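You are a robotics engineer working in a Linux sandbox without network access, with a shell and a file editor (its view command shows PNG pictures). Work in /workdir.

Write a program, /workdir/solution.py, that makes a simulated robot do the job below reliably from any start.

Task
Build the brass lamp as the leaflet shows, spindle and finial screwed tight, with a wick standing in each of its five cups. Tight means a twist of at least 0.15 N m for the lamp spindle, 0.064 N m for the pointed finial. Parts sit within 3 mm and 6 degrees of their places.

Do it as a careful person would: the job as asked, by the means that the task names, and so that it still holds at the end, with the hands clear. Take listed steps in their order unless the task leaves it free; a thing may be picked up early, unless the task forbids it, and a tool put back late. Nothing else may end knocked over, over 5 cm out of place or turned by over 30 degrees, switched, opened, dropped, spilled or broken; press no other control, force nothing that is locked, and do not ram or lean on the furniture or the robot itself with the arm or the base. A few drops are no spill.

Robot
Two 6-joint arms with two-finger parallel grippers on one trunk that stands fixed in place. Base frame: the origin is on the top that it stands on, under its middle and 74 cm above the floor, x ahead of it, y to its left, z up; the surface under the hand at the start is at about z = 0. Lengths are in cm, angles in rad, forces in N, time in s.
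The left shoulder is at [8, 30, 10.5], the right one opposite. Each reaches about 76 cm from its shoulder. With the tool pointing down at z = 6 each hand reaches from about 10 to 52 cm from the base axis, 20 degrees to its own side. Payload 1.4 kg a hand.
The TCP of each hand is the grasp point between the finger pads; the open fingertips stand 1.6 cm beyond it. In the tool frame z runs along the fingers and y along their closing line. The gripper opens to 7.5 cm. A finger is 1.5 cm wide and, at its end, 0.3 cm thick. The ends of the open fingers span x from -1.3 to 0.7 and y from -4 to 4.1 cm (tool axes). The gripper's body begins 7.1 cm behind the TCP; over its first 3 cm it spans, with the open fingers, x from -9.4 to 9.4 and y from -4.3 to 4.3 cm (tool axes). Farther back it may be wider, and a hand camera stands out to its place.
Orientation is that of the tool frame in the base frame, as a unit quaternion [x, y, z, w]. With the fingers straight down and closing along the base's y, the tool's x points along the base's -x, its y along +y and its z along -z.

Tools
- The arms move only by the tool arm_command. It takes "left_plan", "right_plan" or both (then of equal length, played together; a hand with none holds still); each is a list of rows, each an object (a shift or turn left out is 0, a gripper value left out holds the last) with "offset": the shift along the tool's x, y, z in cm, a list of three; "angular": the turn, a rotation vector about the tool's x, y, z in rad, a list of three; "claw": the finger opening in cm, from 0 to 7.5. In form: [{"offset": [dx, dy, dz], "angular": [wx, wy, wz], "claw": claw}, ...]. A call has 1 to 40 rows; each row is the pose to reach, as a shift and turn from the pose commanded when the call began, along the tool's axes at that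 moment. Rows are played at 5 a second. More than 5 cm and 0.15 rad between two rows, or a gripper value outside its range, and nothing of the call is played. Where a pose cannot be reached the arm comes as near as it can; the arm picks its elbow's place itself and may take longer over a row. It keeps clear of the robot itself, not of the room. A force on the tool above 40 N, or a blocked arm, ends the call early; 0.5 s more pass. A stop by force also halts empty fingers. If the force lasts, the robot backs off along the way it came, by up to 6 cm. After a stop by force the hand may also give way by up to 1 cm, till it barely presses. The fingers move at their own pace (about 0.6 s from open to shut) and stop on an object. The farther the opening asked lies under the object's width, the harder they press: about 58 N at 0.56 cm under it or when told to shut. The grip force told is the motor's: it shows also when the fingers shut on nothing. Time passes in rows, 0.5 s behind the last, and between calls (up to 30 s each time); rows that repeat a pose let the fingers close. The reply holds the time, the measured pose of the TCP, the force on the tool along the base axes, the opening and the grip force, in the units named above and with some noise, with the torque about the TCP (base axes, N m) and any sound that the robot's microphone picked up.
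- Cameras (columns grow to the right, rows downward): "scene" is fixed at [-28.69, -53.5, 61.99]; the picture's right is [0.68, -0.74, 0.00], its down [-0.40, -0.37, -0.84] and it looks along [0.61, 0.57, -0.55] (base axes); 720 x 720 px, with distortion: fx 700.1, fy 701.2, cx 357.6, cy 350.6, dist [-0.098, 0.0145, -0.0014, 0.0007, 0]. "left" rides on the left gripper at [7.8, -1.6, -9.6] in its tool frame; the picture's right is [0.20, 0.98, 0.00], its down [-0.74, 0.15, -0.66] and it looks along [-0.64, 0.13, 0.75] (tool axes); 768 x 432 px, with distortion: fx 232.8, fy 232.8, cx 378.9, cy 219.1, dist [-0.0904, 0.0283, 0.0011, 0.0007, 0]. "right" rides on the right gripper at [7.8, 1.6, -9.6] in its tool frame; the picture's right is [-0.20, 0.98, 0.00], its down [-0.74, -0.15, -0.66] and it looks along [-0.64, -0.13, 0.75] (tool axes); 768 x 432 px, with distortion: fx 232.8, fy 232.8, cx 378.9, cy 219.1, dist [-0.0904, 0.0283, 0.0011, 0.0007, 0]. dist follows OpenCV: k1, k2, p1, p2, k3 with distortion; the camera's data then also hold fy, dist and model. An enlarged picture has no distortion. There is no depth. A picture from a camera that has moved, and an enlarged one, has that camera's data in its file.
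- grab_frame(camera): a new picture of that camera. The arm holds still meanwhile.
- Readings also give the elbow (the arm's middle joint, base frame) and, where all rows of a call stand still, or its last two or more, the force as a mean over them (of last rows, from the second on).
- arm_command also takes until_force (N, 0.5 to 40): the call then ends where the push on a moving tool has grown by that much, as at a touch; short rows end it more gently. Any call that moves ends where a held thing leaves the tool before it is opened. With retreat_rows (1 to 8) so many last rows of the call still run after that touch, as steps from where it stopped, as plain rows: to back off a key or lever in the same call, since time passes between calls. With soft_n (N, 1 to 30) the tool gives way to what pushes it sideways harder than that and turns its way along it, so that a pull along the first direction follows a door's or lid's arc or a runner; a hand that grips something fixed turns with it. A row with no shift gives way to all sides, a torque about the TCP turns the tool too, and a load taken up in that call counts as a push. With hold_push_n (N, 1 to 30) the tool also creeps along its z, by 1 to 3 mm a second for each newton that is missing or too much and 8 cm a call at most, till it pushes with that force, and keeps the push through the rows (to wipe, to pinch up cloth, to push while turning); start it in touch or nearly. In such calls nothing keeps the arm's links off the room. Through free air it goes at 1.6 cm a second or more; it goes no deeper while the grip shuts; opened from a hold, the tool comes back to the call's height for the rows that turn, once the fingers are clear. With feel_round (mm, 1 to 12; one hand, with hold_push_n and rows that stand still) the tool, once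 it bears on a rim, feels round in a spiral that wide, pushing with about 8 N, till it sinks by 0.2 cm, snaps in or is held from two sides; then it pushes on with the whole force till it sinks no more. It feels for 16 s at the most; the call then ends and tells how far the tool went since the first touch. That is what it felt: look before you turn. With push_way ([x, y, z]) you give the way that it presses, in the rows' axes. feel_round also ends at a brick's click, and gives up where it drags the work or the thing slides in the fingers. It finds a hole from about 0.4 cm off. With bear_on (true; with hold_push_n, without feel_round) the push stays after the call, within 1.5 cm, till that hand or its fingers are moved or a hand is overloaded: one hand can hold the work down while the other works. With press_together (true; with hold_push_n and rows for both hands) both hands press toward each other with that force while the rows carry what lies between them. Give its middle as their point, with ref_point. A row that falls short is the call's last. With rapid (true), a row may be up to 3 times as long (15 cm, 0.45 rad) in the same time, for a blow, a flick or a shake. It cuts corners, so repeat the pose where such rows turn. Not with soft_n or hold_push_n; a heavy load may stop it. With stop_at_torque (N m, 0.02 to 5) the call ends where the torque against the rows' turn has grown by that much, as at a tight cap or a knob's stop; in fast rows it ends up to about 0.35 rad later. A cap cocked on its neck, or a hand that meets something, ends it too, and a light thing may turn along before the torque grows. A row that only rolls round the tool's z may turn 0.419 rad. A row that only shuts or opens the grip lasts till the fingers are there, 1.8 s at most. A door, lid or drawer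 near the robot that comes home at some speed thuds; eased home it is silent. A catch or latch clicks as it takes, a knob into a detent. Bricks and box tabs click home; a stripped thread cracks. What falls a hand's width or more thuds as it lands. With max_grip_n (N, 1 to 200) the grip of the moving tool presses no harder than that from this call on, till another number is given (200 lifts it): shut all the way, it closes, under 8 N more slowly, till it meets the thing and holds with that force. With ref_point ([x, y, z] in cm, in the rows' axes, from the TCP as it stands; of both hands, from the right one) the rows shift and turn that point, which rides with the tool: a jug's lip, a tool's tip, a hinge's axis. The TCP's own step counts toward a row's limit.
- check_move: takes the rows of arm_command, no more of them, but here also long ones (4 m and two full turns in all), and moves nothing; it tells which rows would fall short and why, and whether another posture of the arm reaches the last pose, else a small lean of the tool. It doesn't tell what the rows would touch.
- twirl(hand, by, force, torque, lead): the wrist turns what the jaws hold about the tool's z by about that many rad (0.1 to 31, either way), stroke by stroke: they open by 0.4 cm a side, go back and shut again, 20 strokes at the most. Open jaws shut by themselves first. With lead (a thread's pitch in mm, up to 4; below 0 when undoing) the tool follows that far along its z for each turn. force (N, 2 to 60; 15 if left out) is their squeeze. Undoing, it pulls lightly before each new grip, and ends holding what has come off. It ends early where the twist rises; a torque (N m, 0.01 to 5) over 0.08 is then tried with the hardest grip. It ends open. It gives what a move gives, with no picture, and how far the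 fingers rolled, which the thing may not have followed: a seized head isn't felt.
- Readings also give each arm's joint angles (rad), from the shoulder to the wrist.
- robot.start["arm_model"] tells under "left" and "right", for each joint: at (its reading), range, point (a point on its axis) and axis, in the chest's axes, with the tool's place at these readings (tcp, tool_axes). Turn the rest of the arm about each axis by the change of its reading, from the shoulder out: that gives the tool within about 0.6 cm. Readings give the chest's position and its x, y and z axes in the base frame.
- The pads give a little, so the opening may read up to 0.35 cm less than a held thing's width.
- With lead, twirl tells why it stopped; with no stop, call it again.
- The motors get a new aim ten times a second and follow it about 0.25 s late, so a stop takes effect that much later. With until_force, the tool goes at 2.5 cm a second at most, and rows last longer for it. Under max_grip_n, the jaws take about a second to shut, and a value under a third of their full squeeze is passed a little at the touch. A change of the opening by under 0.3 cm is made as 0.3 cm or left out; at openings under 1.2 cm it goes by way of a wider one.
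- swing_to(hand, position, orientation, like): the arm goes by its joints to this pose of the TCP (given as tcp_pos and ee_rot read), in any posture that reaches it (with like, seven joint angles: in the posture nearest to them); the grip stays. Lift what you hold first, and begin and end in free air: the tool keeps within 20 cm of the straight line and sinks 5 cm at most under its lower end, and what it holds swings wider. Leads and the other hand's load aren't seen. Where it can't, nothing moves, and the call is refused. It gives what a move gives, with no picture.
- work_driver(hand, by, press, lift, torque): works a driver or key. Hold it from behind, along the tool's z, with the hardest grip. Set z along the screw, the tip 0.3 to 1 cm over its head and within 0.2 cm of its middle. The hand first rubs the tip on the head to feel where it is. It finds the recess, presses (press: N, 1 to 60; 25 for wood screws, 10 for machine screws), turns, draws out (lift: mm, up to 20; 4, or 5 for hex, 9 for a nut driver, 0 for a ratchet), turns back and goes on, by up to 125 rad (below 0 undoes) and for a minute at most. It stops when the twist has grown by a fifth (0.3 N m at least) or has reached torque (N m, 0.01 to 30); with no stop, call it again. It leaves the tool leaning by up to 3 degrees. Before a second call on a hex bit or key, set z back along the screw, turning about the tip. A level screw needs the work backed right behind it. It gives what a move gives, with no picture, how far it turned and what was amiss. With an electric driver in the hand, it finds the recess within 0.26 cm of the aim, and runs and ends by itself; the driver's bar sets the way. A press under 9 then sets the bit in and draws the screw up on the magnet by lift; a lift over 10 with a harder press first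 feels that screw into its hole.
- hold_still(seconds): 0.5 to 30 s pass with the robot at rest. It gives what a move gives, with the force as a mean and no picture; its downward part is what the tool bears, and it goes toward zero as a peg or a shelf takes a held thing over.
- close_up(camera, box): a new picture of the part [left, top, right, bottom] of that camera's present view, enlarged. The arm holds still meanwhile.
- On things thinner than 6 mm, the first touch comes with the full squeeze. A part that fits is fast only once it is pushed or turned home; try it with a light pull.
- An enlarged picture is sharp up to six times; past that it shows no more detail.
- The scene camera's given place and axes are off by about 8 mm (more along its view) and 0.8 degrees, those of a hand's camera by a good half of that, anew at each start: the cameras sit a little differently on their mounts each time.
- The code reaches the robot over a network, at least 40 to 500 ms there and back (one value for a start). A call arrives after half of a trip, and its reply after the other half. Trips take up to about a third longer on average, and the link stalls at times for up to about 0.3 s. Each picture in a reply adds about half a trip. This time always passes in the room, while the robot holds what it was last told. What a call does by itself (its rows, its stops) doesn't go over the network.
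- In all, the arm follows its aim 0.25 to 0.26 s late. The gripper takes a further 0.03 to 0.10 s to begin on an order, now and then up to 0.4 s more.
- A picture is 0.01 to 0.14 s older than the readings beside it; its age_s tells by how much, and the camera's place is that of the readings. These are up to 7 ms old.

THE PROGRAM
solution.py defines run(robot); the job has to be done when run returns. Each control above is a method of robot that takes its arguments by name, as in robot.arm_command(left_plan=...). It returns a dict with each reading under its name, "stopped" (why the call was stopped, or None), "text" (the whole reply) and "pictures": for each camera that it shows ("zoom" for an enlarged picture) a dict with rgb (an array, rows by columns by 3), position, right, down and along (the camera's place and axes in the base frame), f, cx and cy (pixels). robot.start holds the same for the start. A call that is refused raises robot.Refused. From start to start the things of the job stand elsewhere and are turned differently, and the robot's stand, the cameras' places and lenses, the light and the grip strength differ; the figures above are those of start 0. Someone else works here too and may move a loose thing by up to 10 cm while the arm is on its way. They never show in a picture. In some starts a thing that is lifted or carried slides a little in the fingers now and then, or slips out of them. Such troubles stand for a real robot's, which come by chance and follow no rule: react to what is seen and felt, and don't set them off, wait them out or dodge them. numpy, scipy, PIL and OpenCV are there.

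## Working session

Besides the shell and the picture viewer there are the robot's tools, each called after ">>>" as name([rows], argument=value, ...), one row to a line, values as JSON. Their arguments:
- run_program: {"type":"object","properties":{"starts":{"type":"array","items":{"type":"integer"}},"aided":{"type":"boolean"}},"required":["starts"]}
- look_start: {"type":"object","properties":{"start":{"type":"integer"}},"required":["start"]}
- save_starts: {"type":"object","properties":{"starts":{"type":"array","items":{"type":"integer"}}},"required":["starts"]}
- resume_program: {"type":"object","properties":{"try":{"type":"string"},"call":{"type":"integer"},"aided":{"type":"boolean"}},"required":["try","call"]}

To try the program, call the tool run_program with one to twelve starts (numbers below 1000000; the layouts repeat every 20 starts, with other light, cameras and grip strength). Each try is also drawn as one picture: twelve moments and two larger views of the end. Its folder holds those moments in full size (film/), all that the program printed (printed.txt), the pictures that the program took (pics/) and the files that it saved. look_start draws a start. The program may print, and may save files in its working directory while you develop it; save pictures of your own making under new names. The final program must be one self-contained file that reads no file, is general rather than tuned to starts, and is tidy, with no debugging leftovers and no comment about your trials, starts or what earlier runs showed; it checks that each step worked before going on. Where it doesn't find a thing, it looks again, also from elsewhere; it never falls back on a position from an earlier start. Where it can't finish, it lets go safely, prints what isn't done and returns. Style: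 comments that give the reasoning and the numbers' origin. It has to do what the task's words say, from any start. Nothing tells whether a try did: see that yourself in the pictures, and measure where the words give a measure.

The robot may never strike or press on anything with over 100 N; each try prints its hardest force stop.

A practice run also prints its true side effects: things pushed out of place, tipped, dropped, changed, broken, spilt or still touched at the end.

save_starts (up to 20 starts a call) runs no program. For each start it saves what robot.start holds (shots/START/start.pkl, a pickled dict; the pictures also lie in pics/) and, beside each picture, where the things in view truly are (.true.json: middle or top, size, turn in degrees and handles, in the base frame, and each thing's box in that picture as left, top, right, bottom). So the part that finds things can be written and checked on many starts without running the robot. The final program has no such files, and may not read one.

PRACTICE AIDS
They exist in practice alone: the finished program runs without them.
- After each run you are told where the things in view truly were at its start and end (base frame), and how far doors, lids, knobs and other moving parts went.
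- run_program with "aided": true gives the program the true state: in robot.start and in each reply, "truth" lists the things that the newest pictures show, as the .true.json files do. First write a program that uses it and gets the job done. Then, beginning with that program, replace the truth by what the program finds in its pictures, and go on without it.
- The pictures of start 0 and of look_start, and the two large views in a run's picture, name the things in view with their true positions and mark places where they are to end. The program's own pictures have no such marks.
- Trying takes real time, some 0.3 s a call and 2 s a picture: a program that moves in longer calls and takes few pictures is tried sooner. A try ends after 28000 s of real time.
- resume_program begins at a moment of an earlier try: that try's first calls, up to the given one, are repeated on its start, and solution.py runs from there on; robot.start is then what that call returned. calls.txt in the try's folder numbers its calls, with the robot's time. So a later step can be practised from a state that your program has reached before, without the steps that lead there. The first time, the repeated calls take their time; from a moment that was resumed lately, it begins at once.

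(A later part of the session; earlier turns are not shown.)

```bash
cd /workdir; cat src/50_survey.py
```

```text
# --------------------------------------------------------------------------- the table seen from above
CELL = 0.4
TABLE = np.stack(np.meshgrid(np.arange(4, 64, CELL), np.arange(-62, 62, CELL), indexing="ij"), -1)


def redness(logs):
    """0 to 1. The tray scores 0.3 (where it shines) to 0.7 on the RED weights, wood and greys about 0."""
    return np.clip((logs @ np.array(RED) - 0.12) / 0.16, 0, 1)


def brassiness(logs):
    """0 to 1. Green exceeds blue by 0.8 or more in brass and 0.4 in wood, but wood is redder. A
    highlight is as white as cotton, and brighter."""
    r, g, b = np.moveaxis(logs, -1, 0)
    return np.clip(np.maximum((np.maximum(g - b - 0.25, 2.0 * g - r - b) - 0.25) / 0.2, (g - 5.45) / 0.1), 0, 1)


def paleness(logs):
    """0 to 1: cotton and paper have nearly as much blue as red, the tray and the wood 0.6 or less."""
    r, _, b = np.moveaxis(logs, -1, 0)
    return np.clip((b - r + 0.5) / 0.2, 0, 1) * np.clip((b - 3.9) / 0.3, 0, 1)


def from_above(views, z, measure, quantile=0.5):
    """What the views agree that the plane at height z looks like; NaN where none shows it."""
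    points = np.c_[TABLE.reshape(-1, 2), np.full(TABLE[..., 0].size, z)]
    layers = np.full((len(views), len(points)), np.nan)
    for layer, view in zip(layers, views):
        seen = apply(inverse(view.pose), points)
        near = np.flatnonzero(np.linalg.norm(seen, axis=1) < 3.0 * (view.pose[2, 3] - z))  # no grazing looks
        near = near[view.shows(seen[near], view.blinds[:2], 0.3)]
        uv = view.pixels(flatten(seen[near])).round().astype(int)
        layer[near] = measure(np.log(view.smooth[uv[:, 1], uv[:, 0]] + 12))
    count = np.isfinite(layers).sum(0)
    layers.sort(0)
    return layers[(np.maximum(count - 1, 0) * quantile).round().astype(int), np.arange(len(points))].reshape(TABLE.shape[:2])


def best_match(chart, pattern, yaws):
    """The pose at which pattern(x, y), +1 where the chart should be 1 and -1 where 0, agrees best
    with it, and the share of the pattern that does."""
    x, y = np.meshgrid(*[np.arange(-60, 61) * CELL] * 2, indexing="ij")
    best, pose = -np.inf, None
    for yaw in yaws:
        kernel = pattern(x * np.cos(yaw) + y * np.sin(yaw), y * np.cos(yaw) - x * np.sin(yaw)).astype(float)
        score = cv2.filter2D(np.nan_to_num(2 * chart - 1), -1, kernel / np.abs(kernel).sum(), borderType=cv2.BORDER_CONSTANT)
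        if score.max() > best:
            best, pose = score.max(), frame([*TABLE.reshape(-1, 2)[score.argmax()], 0], rot(yaw * UP))
    return pose, best


def off_tray(tray, xy):
    """How far beyond a tray's edge points lie; below 0 on it."""
    return (np.abs((xy - tray.place[:2]) @ tray.pose[:2, :2]) - TRAY_HALF).max(-1)


def tray_pattern(x, y):
    beyond = np.maximum(np.abs(x) - TRAY_HALF[0], np.abs(y) - TRAY_HALF[1])
    return np.where(beyond < 0, 1, -1) * (np.abs(beyond) < 3)


def leaflet_pattern(x, y):
    """The 42 cm wide lower edge of the leaflet: wood before it, paper behind."""
    return np.sign(x) * (np.abs(x) < 1.5) * (np.abs(y) < 21)


def foot_pattern(x, y):
    r = np.hypot(x, y)
    return np.where(r < FOOT.radius, 1, -1) * (r < 1.4 * FOOT.radius)


def trays_only(view):
    """The view with nothing in it but filled red patches, so that no edge but a tray's can be found."""
    red = cv2.morphologyEx((redness(np.log(view.smooth + 12)) > 0.5).astype(np.uint8), cv2.MORPH_OPEN, np.ones((3, 3)))
    plain = copy.copy(view)
    plain.smooth = np.full_like(view.smooth, 100)
    for patch in cv2.findContours(red, cv2.RETR_EXTERNAL, cv2.CHAIN_APPROX_SIMPLE)[0]:
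        if cv2.contourArea(patch) > 1500:
            cv2.fillConvexPoly(plain.smooth, cv2.convexHull(patch), (200, 50, 50))
    return plain


def blobs(chart):
    """Middles and radii of the round patches of a chart."""
    inside = cv2.morphologyEx((np.nan_to_num(chart) > 0.5).astype(np.uint8), cv2.MORPH_CLOSE, np.ones((2, 2)))
    depth = cv2.distanceTransform(inside, cv2.DIST_L2, 5) * CELL
    found = []
    while len(found) < 30 and depth.max() > 0.5:
        place, radius = TABLE.reshape(-1, 2)[depth.argmax()], float(depth.max())
        away = np.linalg.norm(TABLE - place, axis=2)
        found.append((TABLE[(away < radius) & (depth > 0.7 * radius)].mean(0), radius))
        depth[away < 1.25 * radius + 0.6] = 0
    return found


# --------------------------------------------------------------------------- finding the things and the arms' errors
# The first looks are taken blind, so they only draw the hand back toward its own shoulder and keep it
# well over the trays: cm ahead of the arm's base, outward and up, then heading (outward) and tilt.
FIRST_LOOKS = np.array([(27, 0, 15, 0.0, 0.2), (28, 5, 17, -1.2, 0.3), (17, 3, 17, -0.8, 0.42),
                        (14, 0, 14, 0.0, 0.25), (19, 2, 15, 0.6, 0.22), (18, 0, 21, -0.2, 0.55)])


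def ways_up(kind, fallen):
    """The turns from which to start fitting a part."""
    ways = []
    for angle in kind.leans() if fallen else [0.0]:
        yaws = np.arange(0, 360, 24) if 0.1 < angle < 3.0 else np.arange(0, 72, 9) if kind is OIL_DISH else (0,)
        ways += [rot(np.radians(yaw) * UP) @ rot([0, angle, 0]) for yaw in yaws]
    return ways


def apart(thing, others):
    """Whether a thing's middle lies beside all the others, as it has to if it rests on the table."""
    def beside(other):
        _, normals, offsets = zip(*(hull(apply(other.pose, solid)[:, :2]) for solid in other.shape.solids))
        return min((n @ thing.middle[:2] - d).max() for n, d in zip(normals, offsets))
    return all(beside(other) > 0.6 for other in others if norm(other.middle[:2] - thing.middle[:2]) < 8)


def in_sight(point, views):
    """The views in which nothing of the robot hides a point."""
    return [v for v in views if v.shows(apply(inverse(v.pose), [point]), v.blinds[:2])[0]]


def seen_well(thing, views):
    return sum(view.enlarged for view in in_sight(thing.middle, views)) >= 2


class Survey(Bench):
    def floor_at(self, xy):
        return np.array([*xy, TRAY_FLOOR if any(off_tray(tray, xy) < 0 for tray in self.trays) else 0.0])

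    def refresh(self, views):
        """Gives the views the poses and blinds that follow from what is known now."""
        things = self.loose + (self.lamp() if self.foot is not None else [])
        for view in views:
            view.tool = view.arm.true_pose(view.q)
            view.pose = view.tool @ view.arm.mount()
            view.blinds = view.blinds[:2] + [(t.shape, inverse(view.pose) @ t.pose) for t in things]

    def calibrate(self, views, groups, reaches, own_fingers=True):
        """Fits the arms' errors and the places of things together, such that all outlines agree with
        all views. The things of a group move as one. The known sizes and the level table fix the
        scale and the horizon; the fingers' outlines tell the camera's mount from the wrist's errors."""
        arms = [arm for arm in (self.left, self.right) if any(view.arm is arm for view in views)]
        size = len(Arm.SPREAD)
        self.refresh(views)
        sags = [view.arm.sag(view.q) for view in views]
        pairs = [(v, g, t) for v, view in enumerate(views) for g, group in enumerate(groups) for t in group
                 if norm(t.place - view.pose[:3, 3]) < 0.25 * view.f[0] * min(t.shape.bound, 1.2) ** 0.5
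                 and len(outline(t.shape, inverse(view.pose) @ t.pose, view, 40)[0])]
        gripping = [view for view in views if own_fingers and view.gap > 2.4]
        sights = [(views[v], t.shape) for v, _, t in pairs] + [(bare(view), Shape(fingers(view.gap)[:3] + fingers(view.gap)[5:8], DARK)) for view in gripping]

        def moves(x):
            return [shifted(turned(np.eye(4), m[2] * UP, group[0].place), [m[0], m[1], 0])
                    for m, group in zip(x[size * len(arms):].reshape(-1, 3), groups)]

        def poses(x):
            errors = {arm: x[k * size:(k + 1) * size] for k, arm in enumerate(arms)}
            mounts = {arm: arm.mount(errors[arm]) for arm in arms}
            cameras = [inverse(view.arm.true_pose(view.q, errors[view.arm], sag) @ mounts[view.arm]) for view, sag in zip(views, sags)]
            moved = moves(x)
            return [cameras[v] @ moved[g] @ t.pose for v, g, t in pairs] + [inverse(mounts[view.arm]) for view in gripping]
        rest = np.zeros(3 * len(groups))
        fit = Fit(sights, poses, np.r_[np.zeros(size * len(arms)), rest], np.r_[np.tile(Arm.SPREAD, len(arms)), np.tile([3.0, 3.0, 0.2], len(groups))],
                  reaches, x=np.r_[np.ravel([arm.errors for arm in arms]), rest], count=100)
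        for k, arm in enumerate(arms):
            arm.errors = fit.x[k * size:(k + 1) * size]
        for group, move in zip(groups, moves(fit.x)):
            for thing in group:
                thing.pose = move @ thing.pose
        self.refresh(views)
        return fit

    def find_tray(self, views):
        pose, agreement = best_match(from_above(views, TRAY_RIM, redness), tray_pattern, np.radians(np.arange(-90, 90, 4)))
        if agreement < 0.25:
            raise Trouble("no tray is seen under the %s hand" % views[0].arm.side)
        tray = Thing(TRAY, pose)
        self.calibrate([trays_only(view) for view in views], [[tray]], (50, 35, 25, 15, 10, 6), own_fingers=False)
        self.refresh(views)
        self.trays.append(tray)

    def find_foot(self, views):
        chart = from_above(views, 0.6, brassiness)
        for tray in self.trays:
            chart[off_tray(tray, TABLE) < 0] = 0
        chart[np.abs(TABLE[..., 1]) > 45] = 0  # both arms must reach it
        self.foot, agreement = best_match(chart, foot_pattern, [0.0])
        if agreement < 0.4:
            raise Trouble("the lamp's foot is not seen")

    def find_leaflet(self, views):
        chart = from_above(views, 0.0, paleness)
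        chart[TABLE[..., 0] < min(tray.place[0] for tray in self.trays)] = 0
        self.leaflet, agreement = best_match(chart, leaflet_pattern, np.radians(np.arange(-24, 25, 1.5)))
        if agreement < 0.4:
            raise Trouble("the leaflet is not seen")

    def fit_part(self, views, kind, place, starts, give=0.0):
        """The best pose for a part that rests near a place, turned about as one of starts says, and the
        share of its outlines that the views bear out. give: 1 if it may lean on something."""
        middle = place + kind.centre
        views = [v.trusting() for v in sorted(in_sight(middle, views), key=lambda v: norm(v.pose[:3, 3] - middle) / v.f[0])[:5]]
        cameras, best = [inverse(v.pose) for v in views], (0.0, None)
        scale = max([v.f[0] / norm(v.pose[:3, 3] - middle) for v in views] + [0]) / 10
        for axes in starts if views else []:
            def pose(x):
                return kind.resting(place + x[:3], rot(x[3:]) @ axes)

            def poses(x):
                T = pose(x)
                return [C @ T for C in cameras]
            fit = Fit([(v, kind) for v in views], poses, np.zeros(6), np.array([1, 1, 0.15 * give, 0.1 * give, 0.1 * give, 0.25]) + 1e-4,
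                      [max(int(reach * scale), 3) for reach in (8, 6, 4, 3, 2, 2)], count=60)
            if fit.share > best[0] + 0.02:
                best = fit.share, pose(fit.x)
            if best[0] > 0.85:
                break
        return best

    def find_parts(self, views, kinds, fallen=False):
        """Things of the given kinds, each at the patch that fits it best: upright on the trays or,
        if they may have fallen, anywhere and any way up."""
        known = self.loose + self.lamp()[:1]
        free = np.min([off_tray(tray, TABLE) for tray in self.trays], 0) < (np.inf if fallen else 0)
        free &= ((TABLE - self.leaflet[:2, 3]) @ self.leaflet[:2, 0] < -0.5) & (np.abs(TABLE[..., 1]) < 54)  # the table ends at 57
        for base in (self.left.base, self.right.base, np.zeros(3)) if fallen else ():  # the robot's plates are as pale as cotton
            free &= np.linalg.norm(TABLE - base[:2], axis=2) > 11.5
        for thing in known:
            free &= np.linalg.norm(TABLE - thing.middle[:2], axis=2) > 0.9 * min(thing.shape.radius, FOOT.radius)
        spots = [(xy, radius, tint) for measure, z, tint in ((brassiness, 1.0, BRASS), (paleness, 0.9 if fallen else 1.3, COTTON))
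                 for xy, radius in blobs(from_above(views, z, measure, 0.35) * free)]
        scores, things = np.zeros((len(kinds), len(spots))), {}
        for kind, (k, (xy, radius, tint)) in itertools.product(dict.fromkeys(kinds), enumerate(spots)):
            if np.allclose(kind.tint, tint) and -1.0 < min(kind.radius, 4.8) - radius < (2.2 if fallen else 1.7):
                support, pose = self.fit_part(views, kind, self.floor_at(xy), ways_up(kind, fallen), float(fallen))
                things[kind, k] = Thing(kind, pose)
                # With its turn left free a part fits more by chance, most of all in a far look.
                if support > (0.6 if fallen else 0.45) and apart(things[kind, k], known):
                    scores[[other is kind for other in kinds], k] = support + 0.3 * (fallen and seen_well(things[kind, k], views))
        self.note("spots", [(xy.round(1).tolist(), round(r, 1)) for xy, r, _ in spots], scores.max(1, initial=0))
        found = []
        # A small part's outline finds edges within a big part, so the big ones have the first claim.
        for i, k in sorted(zip(*linear_sum_assignment(-scores)), key=lambda pair: (-kinds[pair[0]].radius, -scores[pair])):
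            if scores[i, k] and apart(things[kinds[i], k], found):
                found.append(things[kinds[i], k])
        return found

    def adjust(self, views, reaches):
        lamp = self.lamp()
        fit = self.calibrate(views, [lamp] + [[t] for t in self.trays + self.loose], reaches)
        self.foot = lamp[0].pose
        self.refresh(views)
        return fit

    def first_looks(self, arm, looks=FIRST_LOOKS):
        views = []
        for ahead, out, z, heading, tilt in looks:
            q = arm.joints_for(frame(arm.base + [ahead, out * arm.sign, z], tool_axes(heading * arm.sign, tilt)))
            if arm.spare(q) > 0 and self.follow(arm, [arm.meant, q]):
                views.append(self.look(arm))
        return views

    def varied_looks(self, arm, targets, earlier):
        """For each target a whole and an enlarged picture, from the pose that is most unlike all earlier ones."""
        views = []
        for points in targets:
            def wish(T):
                others = [v.tool for v in earlier + views] or [arm.home]
                return min(norm(T[:3, 3] - U[:3, 3]) / 15 + norm(T[:3, :3] - U[:3, :3]) for U in others)
            if self.attempt(self.go_to_first, arm, self.viewpoints(arm, points, (8, 26), (10, 26), wish, tilts=(0.1, 0.85))):
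                views += [self.look(arm), self.look(arm, points, 2.0)]
        return views

    def find_furnishings(self):
        """Finds the trays, the foot and the leaflet, with more looks from elsewhere if need be. Gives each hand's views."""
        first = [[], []]
        for again in range(3):
            for own, arm in zip(first, (self.left, self.right)):
                own += self.first_looks(arm, FIRST_LOOKS + again * self.chance.uniform(0, 1, (6, 5)) * [1, 1, 1.5, 0.15, 0.03])
            self.trays = []
            if all(self.attempt(self.find_tray, own) for own in first) \
                    and all(self.attempt(find, first[0] + first[1]) for find in (self.find_foot, self.find_leaflet)):
                return first
        raise Trouble("the trays, the lamp's foot and the leaflet are not all seen")

    def take_stock(self):
        self.loose = []
        arms, first = (self.left, self.right), self.find_furnishings()
        self.astray = False
        views = first[0] + first[1]
        self.adjust(views, (14, 10, 6, 4, 3))
        self.find_leaflet(views)
        self.loose = self.find_parts(views, ALL_PARTS)
        self.adjust(views, (4, 3))
        self.park(self.right)
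        for arm, tray, own in zip(arms, self.trays, first):
            self.jaws(arm, 3.5)
            lamp = box_points(self.foot[:3, 3], 4.5, 0, 5)
            quarters = [box_points(apply(tray.pose, [x, y, 0]), 4.0, 0.4, 2.5) for x in (-5, 5) for y in (-7, 7)]
            views += self.varied_looks(arm, quarters + [lamp] * 4, own)
            self.attempt(self.park, arm)
        self.adjust(views, (12, 10, 8, 8, 6, 5, 4, 4))
        self.loose = []
        self.refresh(views)
        for _ in range(2):  # each round sharpens the arms' errors for the next
            if self.missing():
                self.loose += self.find_parts(views, self.missing())
                self.adjust(views, (5, 4, 3))

    def survey(self):
        """Finds the things and the arms' errors. If the lamp is moved meanwhile, the pictures no longer
        agree and it begins anew. The bare foot is light, and there is no need to go close to it yet."""
        self.berth = 5.0
        for _ in range(4):
            try:
                self.take_stock()
                self.attempt(self.search)
                self.berth = 0.0
                return
            except LampGone:
                self.stand_back()
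        raise Trouble("the lamp does not stay in one place")

    def missing(self):
        kinds = list(ALL_PARTS)
        for thing in self.loose + self.built + [arm.held for arm in (self.left, self.right) if arm.held]:
            kinds.remove(thing.shape)
        return kinds

    def arms_for(self, point):
        """Both arms, the one whose base is nearer first."""
        return sorted((self.left, self.right), key=lambda arm: norm(arm.base[:2] - point[:2]))

    def look_round(self, centre):
        """Looks at the table round a point from three sides, forgets what is gone and notes what has come.
        Gives the places farther off where something missing seems to be."""
        views = []
        self.looks_left -= 1
        for arm in self.arms_for(centre):
            if len(views) < 4:
                self.jaws(arm, 3.5, 200)
                views += self.varied_looks(arm, [box_points(self.floor_at(centre[:2]), 5.5, 0, 2)] * 3, [])
        self.refresh(views)
        for thing in list(self.loose):
            if norm(thing.place[:2] - centre[:2]) < 14 and len(in_sight(thing.middle, views)) >= 3:
                xy = apply(thing.pose, thing.shape.centre)[:2]
                support, pose = self.fit_part(views, thing.shape, self.floor_at(xy), [thing.pose[:3, :3]], float(lean(thing.pose) > 1))
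                self.note("round", thing.shape.name, support)
                if support < 0.45:
                    self.loose.remove(thing)
                elif norm(pose[:2, 3] - thing.place[:2]) > 0.3:
                    thing.pose = pose
        self.refresh(views)
        found = self.find_parts(views, self.missing(), True) if views and self.missing() else []
        for t in found:
            self.note("FOUND" if seen_well(t, views) else "LEAD", t.shape.name, t.middle, lean(t.pose))
        self.shown(views, found)
        self.loose += [t for t in found if seen_well(t, views)]
        return [t.middle[:2] for t in found if t not in self.loose]

    def search(self, hint=None):
        """Looks for all that is missing, beginning at hint, or else with the trays."""
        spots = [apply(tray.pose, [x, y, 0])[:2] for x in (-6, 6) for y in (-8, 8) for tray in self.trays]
        if hint is not None:
            rings = [hint[:2] + r * flat(a)[:2] for r, count in ((0, 1), (10, 5), (22, 9)) for a in np.arange(count) * 2 * np.pi / count]
            spots = [xy for xy in rings if xy[0] > 8 and (xy - self.leaflet[:2, 3]) @ self.leaflet[:2, 0] < 0] + spots
        followed = []
        for xy in spots:
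            if not self.missing() or self.looks_left <= 0:
                break
            self.note("search", xy, [k.name for k in self.missing()])
            leads = [lead for lead in self.look_round(xy) if all(norm(lead - old) > 3 for old in followed)]
            for lead in leads:
                if self.missing():
                    followed.append(lead)
                    self.look_round(lead)


def bare(view):
    plain = copy.copy(view)
    plain.blinds = []
    return plain
```

```bash
cd /workdir; cat src/60_work.py src/65_lamp.py
```

```text
# --------------------------------------------------------------------------- taking and putting down
def pinch_pose(point, lowest, heading, tilt):
    """The tool's pose that has a point between the pads, raised if need be to keep the fingertips over lowest."""
    axes = tool_axes(heading, tilt)
    T = frame(point - axes @ PAD, axes)
    return shifted(T, max(lowest - apply(T, FINGERTIP)[:, 2].min(), 0.0) * UP)


def grip_pose(kind, place, heading, tilt):
    """The tool's pose for a part that stands at a place."""
    return pinch_pose(place, place[2] + kind.tip, heading, tilt)


def taking(thing, heading, tilt):
    """The tool's pose for a part that stands or has fallen over."""
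    if thing.upright:
        return grip_pose(thing.shape, thing.place, heading, tilt)
    return pinch_pose(apply(thing.pose, thing.shape.waist * UP), thing.points[:, 2].min() + 0.2, heading, tilt)


def width_of(thing):
    return thing.shape.width if thing.upright else 2 * thing.shape.radius


def carrying(hold, place, heading, slant=0.0):
    """The tool's pose that has a part, posed at hold in the tool's frame, at a place: upright, or leaning by slant."""
    axis = hold[:3, 2]
    axes = tool_axes(heading, np.arctan2(-axis[0], -axis[2]))
    axes = rot(np.cross(axes @ axis, UP)) @ axes @ rot([0, -slant, 0])
    return frame(place - axes @ hold[:3, 3], axes)


def slid(held, x):
    """A held thing's pose, shifted by x[:3], turned by x[3:6] about the pads and by x[6] about its own axis."""
    return shifted(turned(held.pose, x[3:6], PAD), x[:3]) @ frame(R=rot(x[6] * UP))


HOVER = 5.0  # over the tallest loose part, the spindle
# The fingertips have to go near the floor, so a way down is tested from a little higher on.
WAY_DOWN = (0.6, HOVER, 2.0, 3.5)
BERTH = 0.7  # cm more for the lamp on a way down: at its height are the hand's body and camera, which stray farther
BUMP = 18.0  # N that end a way down; the joints' friction alone can show as 15
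CLEAR = 0.45  # share of an outline with an edge by it that counts as seen; chance gives up to 0.35
TILTS = np.radians(np.arange(-30, 47, 4))  # at the table the hand's body sets one limit, its camera the other


class Gone(Trouble):
    """A thing is not where it was."""

    def __init__(self, thing, how="is not where it should be"):
        super().__init__("the %s %s" % (thing.shape.name, how))
        self.thing = thing


class Hands(Survey):
    def own_space(self, arm, gap, without=None, loaded=False):
        """The room without the other arm, which gives way when the time comes."""
        space = self.space(arm, gap, without, loaded)
        space.other = space.other[:1]
        return space

    def stance(self, arm, kind, hold, place, enough=0.5, slants=(0.0,)):
        """The heading nearest the arm's own direction, and the first of the slants, at which it can bring
        a held part down over a place; None if there is none."""
        space = self.own_space(arm, kind.width + 1.0)
        for slant, turn in itertools.product(slants, sorted(np.arange(-1.5, 1.51, 0.15), key=lambda turn: abs(turn - self.whim))):
            if space.least([carrying(hold, place + z * UP, arm.bearing(place) + turn, slant) for z in (0.6, 2.0, 4.0)]) > enough:
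                return arm.bearing(place) + turn, slant
        return None

    def tilts_for(self, arm, kind, goal):
        """The tilts of the hand at which it can bring a part that it took upright to goal. The part may
        swing a little in the fingers, so the tilts next to them have to do as well."""
        tilts = np.radians(np.arange(14, 51, 4))
        good = [self.stance(arm, kind, inverse(grip_pose(kind, np.zeros(3), 0.0, tilt)), goal) is not None for tilt in tilts]
        return [tilts[k] for k in range(1, len(tilts) - 1) if all(good[k - 1:k + 2])]

    def grasps(self, arm, thing, tilts, opening, worth):
        """Poses to take a thing from, the best first by their room and by worth(pose)."""
        space, axis, found = self.own_space(arm, opening, thing).widened(BERTH), thing.pose[:3, 2], []
        if abs(axis[2]) > 0.95:
            headings = arm.bearing(thing.place) + np.radians(np.arange(-132, 133, 12))
        else:  # the fingers have to close across its axis
            headings = np.arctan2(axis[1], axis[0]) + np.array([0, np.pi])
        for heading, tilt in itertools.product(headings, tilts):
            G = taking(thing, heading, tilt)
            room = space.least([shifted(G, z * UP) for z in WAY_DOWN], 0.55)
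            if room > 0.55:
                found.append((3 * min(room, 0.85) - 0.3 * abs(wrap(heading - arm.bearing(thing.place) - self.whim)) + worth(G), G))
        return [G for _, G in sorted(found, key=lambda pair: -pair[0])]

    def look_at(self, arm, thing, points, margin):
        view = self.look(arm, points[::4], margin).trusting()
        view.blinds += [(t.shape, inverse(view.pose) @ t.pose) for t in self.loose + self.lamp() if t is not thing]
        return view

    def check_round(self, arm):
        """Makes sure that the loose things near the hand still stand where they did."""
        view = self.look(arm)
        self.refresh([view])
        for thing in self.loose:
            if norm(thing.place - view.pose[:3, 3]) < 25:
                fit = Fit([(view, thing.shape)], lambda x: [inverse(view.pose) @ shifted(thing.pose, x)], np.zeros(3), [0.3, 0.3, 0.15], (6, 4, 3), count=60)
                self.note("near", thing.shape.name, fit.points[0], fit.support[0])
                if fit.points[0] >= 25 and fit.support[0] < 0.2:
                    raise Gone(thing)

    def check_place(self, arm, thing):
        """Measures a loose thing afresh from where the hand is."""
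        view = self.look_at(arm, thing, thing.points, 0.8)
        before = inverse(view.pose) @ thing.pose
        start = (view.pose @ best_shift(view, thing.shape, before, 0.5 / norm(before[:3, 3]))[0])[:3, 3] - thing.place

        def pose(x):
            return shifted(turned(thing.pose, x[3] * UP, apply(thing.pose, thing.shape.centre)), x[:3])
        fit = Fit([(view, thing.shape)], lambda x: [inverse(view.pose) @ pose(x)], np.zeros(4), [0.3, 0.3, 0.1, 0.1], NARROW[1:], x=np.r_[start, 0])
        self.note("place", thing.shape.name, fit.x, fit.support, fit.points)
        if fit.share < CLEAR:
            raise Gone(thing)
        thing.pose = pose(fit.x)

    def check_hold(self, arm):
        """Measures how the part lies between the fingers, which leave it free to slide along the pads
        and to swing about the closing line, and little else. Tells by how much that has changed."""
        held = arm.held
        if self.lost(arm):
            raise Trouble("the %s is not between the fingers" % held.shape.name)
        view = self.look_at(arm, held, apply(arm.pose, held.points), 0.9)
        starts = [(NARROW, 0, 0, 0), (WIDE, 0, 0, 0)] + [(WIDE, *start) for start in ((0.4, 0.4, 0), (0, 0, 0.25), (0, 0, -0.25), (-0.4, 0.4, 0), (0.4, -0.4, 0), (0.8, 0.8, 0))]
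        fit = best_fit(Fit([(view, held.shape)], lambda x: [inverse(arm.mount()) @ slid(held, x)], np.zeros(7),
                           [0.3, 0.1, 0.3, 0.025, 0.1, 0.025, 0.1], reaches, x=[across, 0, along, 0, swing, 0, 0])
                       for reaches, across, along, swing in starts)
        self.note("hold", held.shape.name, fit.x, fit.support, fit.points, arm.gap)
        self.drawn([(view, held.shape)], [inverse(arm.mount()) @ slid(held, fit.x)])
        if fit.share < CLEAR:
            if len(outline(held.shape, inverse(arm.mount()) @ held.pose, view)[0]) < 35:
                return 0.0  # the lamp hides it from this camera
            raise Trouble("the %s does not lie in the fingers as it should" % held.shape.name)
        held.pose = slid(held, fit.x)
        return norm(fit.x[:3]) + 2 * abs(fit.x[4])

    @staticmethod
    def lost(arm):
        return arm.gap < 0.5 * arm.held.shape.width

    def hover(self, arm, poses):
        """Goes over the first of the poses that there is a way to."""
        for T in itertools.islice(poses, 6):
            try:
                self.travel(arm, shifted(T, HOVER * UP))
            except Stopped:
                raise
            except Trouble:
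                continue
            if self.in_reach(arm, self.postures(arm, spaced([arm.goal, T], 10.0))):
                self.check_lamp()
                return T
        raise Trouble("the %s arm finds no way down" % arm.side)

    def pick(self, arm, thing, grasps, opening):
        kind = thing.shape
        self.jaws(arm, opening, 200)
        G = self.hover(arm, grasps)
        heading, tilt = heading_of(G), tilt_of(G)
        self.note("grasp", kind.name, np.degrees([heading, tilt]))
        self.check_round(arm)
        for height, guard in ((1.2, {"until_force": BUMP}), (0.15, {})):
            self.check_place(arm, thing)
            G = taking(thing, heading, tilt)
            self.correct(arm, shifted(G, height * UP), **guard)
        self.trim(arm, PAD, apply(G, PAD), 0.1)
        # The closing fingers centre the part and set its axis square to their closing line.
        hold = inverse(arm.pose) @ thing.pose
        hold = turned(hold, np.cross(hold[:3, 2], hold[:3, 2] * [1, 0, 1]), PAD)
        hold[1, 3] = 0.0
        self.jaws(arm, 0.0, kind.squeeze)
        self.loose.remove(thing)
        arm.held = Thing(kind, hold)
        self.move(arm, shifted(G, HOVER * UP), speed=6.0)
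        self.check_hold(arm)

    def let_go(self, arm, wider=1.6):
        self.jaws(arm, min(max(arm.gap, arm.held.shape.width) + wider, 7.5))
        arm.held, arm.bias = None, np.zeros(6)

    def retreat(self, arm):
        """Takes a hand some way off whatever it is near: back, up, or both, as there is the most room."""
        space, start, back = self.space(arm), arm.goal, -flat(heading_of(arm.goal))

        def room(way):
            return sum(min(space.least([shifted(start, shift)]), 2.0) for shift in (way[0], (way[0] + way[1]) / 2, way[1]))
        self.withdraw(arm, *max([(1.2 * UP, 1.5 * UP + 4.5 * back), (2.0 * UP, 4.5 * UP), (2.0 * UP, 4.0 * UP + 3.0 * back),
                                 (2.0 * back, 4.5 * back + UP)], key=room))

    def open_spots(self, arm, kind, near):
        """Level places with room round them for a part, the best first."""
        def room(xy):
            return min([norm(xy - t.middle[:2]) - t.shape.bound for t in self.loose] + [norm(xy - self.foot[:2, 3]) - 9.0]
                       + [abs(off_tray(tray, xy) + 0.4) + 1.0 for tray in self.trays]  # a rim is low
                       + [(self.leaflet[:2, 3] - xy) @ self.leaflet[:2, 0] - 5.0, xy[0] - 10.0, 48.0 - abs(xy[1])]) - kind.bound
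        grid = [arm.base[:2] + r * flat(a)[:2] for r in np.arange(20, 42, 1.2) for a in np.arange(-1.3, 1.31, 0.04)]
        spots = []
        for xy in sorted((xy for xy in grid if room(xy) > 0.5), key=lambda xy: 0.06 * norm(xy - near[:2]) - min(room(xy), 3.5)):
            if all(norm(xy - better) > 3.0 for better in spots):
                spots.append(xy)
        return [self.floor_at(xy) for xy in spots]

    def set_down(self, arm, near):
        """Sets the held part on an open spot, as near to upright as the hand can turn it."""
        held, space = arm.held, self.own_space(arm, arm.gap + 1.0).widened(BERTH)
        spots = self.open_spots(arm, held.shape, near)[:30]

        def poses():
            for tilt in sorted(TILTS, key=lambda tilt: lean(frame(R=tool_axes(0.0, tilt)) @ held.pose)):
                for turn, spot in itertools.product((0.0, 0.5, -0.5), spots):
                    T = held.shape.resting(spot + 0.15 * UP, tool_axes(arm.bearing(spot) + turn, tilt) @ held.pose[:3, :3]) @ inverse(held.pose)
                    T = shifted(T, max(spot[2] + 0.2 - apply(T, FINGERTIP)[:, 2].min(), 0.0) * UP)
                    if space.least([shifted(T, z * UP) for z in WAY_DOWN], 0.55) > 0.55:
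                        yield T
                        break
        T = self.hover(arm, poses())
        self.note("DOWN", held.shape.name, T[:3, 3], np.degrees(tilt_of(T)), lean(T @ held.pose))
        if self.lost(arm):
            raise Trouble("the %s is not between the fingers" % held.shape.name)
        self.correct(arm, shifted(T, 0.8 * UP), until_force=BUMP)
        self.correct(arm, T)
        self.let_go(arm, 1.2)
        self.withdraw(arm, HOVER * UP)
        self.search(T[:3, 3])

    def rearrange(self, thing, near, neighbours=2):
        """Moves a part that has fallen over or is hemmed in to an open spot, turning it toward upright
        on the way. If the fingers cannot get at it, a neighbour is moved instead."""
        def worth(G):
            hold = inverse(G) @ thing.pose
            return -0.1 * min(lean(frame(R=tool_axes(0.0, tilt)) @ hold) for tilt in TILTS[2:])
        opening = width_of(thing) + 1.0
        for arm in self.arms_for(thing.place) if opening < 7.5 else ():
            grasps = self.grasps(arm, thing, TILTS, opening, worth)
            if grasps:
                self.note("REARRANGE", thing.shape.name, thing.middle, lean(thing.pose))
                self.pick(arm, thing, grasps, opening)
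                return self.set_down(arm, near)
        others = [t for t in self.loose if t is not thing and norm(t.middle - thing.middle) < 12]
        if not neighbours or not others:
            raise Gone(thing, "cannot be taken")  # a fresh look may show it otherwise
        other = min(others, key=lambda t: norm(t.middle - thing.middle) - t.shape.bound)
        return self.rearrange(other, 3 * other.place - 2 * thing.place, neighbours - 1)


# --------------------------------------------------------------------------- measuring at the lamp
class Eyes(Hands):
    def watch(self, worker, poses):
        """Puts the other hand where it leaves the worker room for these poses and its camera sees the
        top of the lamp across the worker's line of sight in the last of them."""
        arm, top = self.other(worker), self.foot[:3, 3] + ROD_TOP * UP
        heading, hand = heading_of(poses[-1]), hand_balls(worker, 5.0)[::2]
        room = np.vstack([np.vstack([moved_balls(T, hand), link_balls(worker, q)])
                          for T, q in ((T, worker.joints_for(T)) for T in poses) if q is not None])

        def across(T):
            way = (top - (T @ arm.mount())[:3, 3]) * [1, 1, 0]
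            return abs(np.cross(flat(heading), way)[2]) / norm(way)
        if arm.watching and across(arm.goal) > 0.6 and ball_gap(self.space(worker).other, room) > 4.5:
            return
        self.note("watch")
        self.jaws(arm, 7.5, 200)
        self.go_to_first(arm, self.viewpoints(arm, box_points(top, 4.0, -3, 4), (20, 38), (ROD_TOP + 1.5, ROD_TOP + 7),
                                              lambda T: across(T) - norm(T[:3, 3] - top) / 50, room))
        arm.watching = True

    def fit_lamp(self, views, marks, part, pose, spread, yaws=(0.0,)):
        """Fits the lamp's place and turn, by some of its things (marks), together with one part.
        pose(x, lamp) is that part's pose for parameters x of the given spread. Gives x, the lamp's
        pose as the first view has it, and the support of the part and of the marks in each view."""
        size, shapes = len(spread), [part] + [t.shape for t in marks]
        sights = [(view, shape) for view in views for shape in shapes]
        local = [inverse(self.foot) @ t.pose for t in marks]
        whole = [(t.shape, inverse(self.foot) @ t.pose) for t in self.lamp()]

        def lamp(x):
            return shifted(self.foot, x[size:size + 3]) @ frame(R=rot(x[size + 3] * UP))

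        def poses(x):
            # The two arms' own measures of the room differ by a millimetre or two.
            cameras = [inverse(shifted(view.pose, k * x[-3:])) for k, view in enumerate(views)]
            return [C @ T for C in cameras for T in [pose(x[:size], lamp(x))] + [lamp(x) @ L for L in local]]

        def blinds(x, k):
            first, now = k - k % len(shapes), poses(x)
            foot = now[first + 1] @ inverse(local[0])
            return [(part, now[first])] + [(shape, foot @ L) for shape, L in whole]
        fit = best_fit(Fit(sights, poses, np.r_[np.zeros(size + 3), yaw, np.zeros(3)], np.r_[spread, [0.2] * 3, 0.1, [0.2] * 3], reaches, blinds=blinds)
                       for yaw in yaws for reaches in (NARROW, WIDE))
        self.note("lamp", part.name, fit.x, fit.support, fit.points)
        self.drawn(sights, poses(fit.x))
        good, count = (fit.support * fit.points).reshape(len(views), -1), fit.points.reshape(len(views), -1)
        return fit.x[:size], lamp(fit.x), good[:, 0] / np.maximum(count[:, 0], 15), good[:, 1:].sum(1) / np.maximum(count[:, 1:].sum(1), 15)

    def follow_lamp(self, pose):
        self.foot = shifted(pose, -pose[2, 3] * UP)

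    def aim(self, arm, target, marks):
        """Measures, with both cameras, the held part's hold and where a point of the lamp (given in the
        foot's frame) lies in this arm's own measure."""
        held = arm.held
        if self.lost(arm):
            raise Trouble("the %s is not between the fingers" % held.shape.name)
        points = np.vstack([apply(arm.pose, held.points[::4]), box_points(apply(self.foot, target), 0.8, -2.5, 0)]
                           + [t.points[::4] for t in marks if t.shape is OIL_DISH])
        views = [self.look(a, points, 0.4).trusting() for a in (arm, self.other(arm))]
        for again in (False, True):
            x, lamp, own, seen = self.fit_lamp(views, marks, held.shape, lambda x, _: arm.pose @ slid(held, x), [0.15, 0.04, 0.15, 0.015, 0.05, 0.015, 0.1])
            if own[0] > CLEAR + 0.1 or again:
                break
            self.check_hold(arm)  # it may have slid
        if seen.max() < CLEAR:
            raise self.lamp_gone()
        held.pose = slid(held, x)
        self.follow_lamp(lamp)
        return apply(lamp, target)

    def inspect(self, arms, part, above=0.0, turned_by=(0.0,)):
        """Where a part of the lamp is, in the first arm's measure, how far that is off its place (cm) and
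        how far it leans (degrees); None if it is not seen there. above: how much higher it is expected."""
        lamp = self.lamp()
        own = lamp[2 + self.built.index(part)]
        marks = [t for t in lamp if t is not own and t.shape is not WICK and t.points[:, 2].max() > own.place[2] - 3.0]
        whole_dish = part.shape is WICK or len(turned_by) > 1
        points = np.vstack([own.points[::4], own.points[::4] + above * UP, box_points(own.place, 1.5, -2.0, 0)]
                           + [t.points[::4] for t in marks if t.shape is OIL_DISH and whole_dish])
        views = [self.look(arm, points, 0.6).trusting() for arm in arms]

        def pose(x, lamp):
            return lamp @ shifted(part.pose, above * UP) @ nudge(np.r_[x, 0])
        x, lamp, seen, _ = self.fit_lamp(views, marks, part.shape, pose, [0.15, 0.15, 0.3, 0.04, 0.04], turned_by)
        if seen.max() < CLEAR:
            return None
        self.follow_lamp(lamp)
        return pose(x, lamp)[:3, 3], x[:3] + above * UP, float(np.degrees(norm(x[3:])))

    def view_lamp(self, arm, part):
        """Takes a hand to a new place from which it sees a part of the lamp."""
        place, before = apply(self.foot, part.place), arm.goal[:3, 3]
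        self.jaws(arm, 7.5, 200)
        self.go_to_first(arm, self.viewpoints(arm, box_points(place, 3.5, -1.5, 4), (15, 26), (max(place[2], 7) + 1, max(place[2], 7) + 7),
                                              lambda T: min(norm(T[:3, 3] - before), 10) - norm(T[:3, 3] - place) / 3))

    def find_lamp(self):
        """Finds the lamp anew. It may be anywhere near, so both hands look from their own sides."""
        self.stand_back()
        views = []
        for arm in (self.left, self.right):
            views += self.first_looks(arm, FIRST_LOOKS[[2, 3, 5]])
            self.park(arm)
        self.refresh(views)
        self.find_foot(views)
        lamp = self.lamp()
        for view in views:
            view.blinds = view.blinds[:2]

        def pose(x):
            return shifted(self.foot, [x[0], x[1], 0]) @ frame(R=rot(x[2] * UP))
        fit = best_fit(Fit([(view, t.shape) for view in views for t in lamp],
                           lambda x: [inverse(view.pose) @ pose(x) @ inverse(self.foot) @ t.pose for view in views for t in lamp],
                           [0, 0, yaw], [1.0, 1.0, 0.2], (10, 6, 4, 3), count=60) for yaw in np.radians([0, 18, 36, 54]))
        self.foot, self.astray = pose(fit.x), False
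        self.loose = [t for t in self.loose if norm(t.middle[:2] - self.foot[:2, 3]) > FOOT.radius]
        self.note("LAMP", self.foot[:3, 3], fit.share)
```

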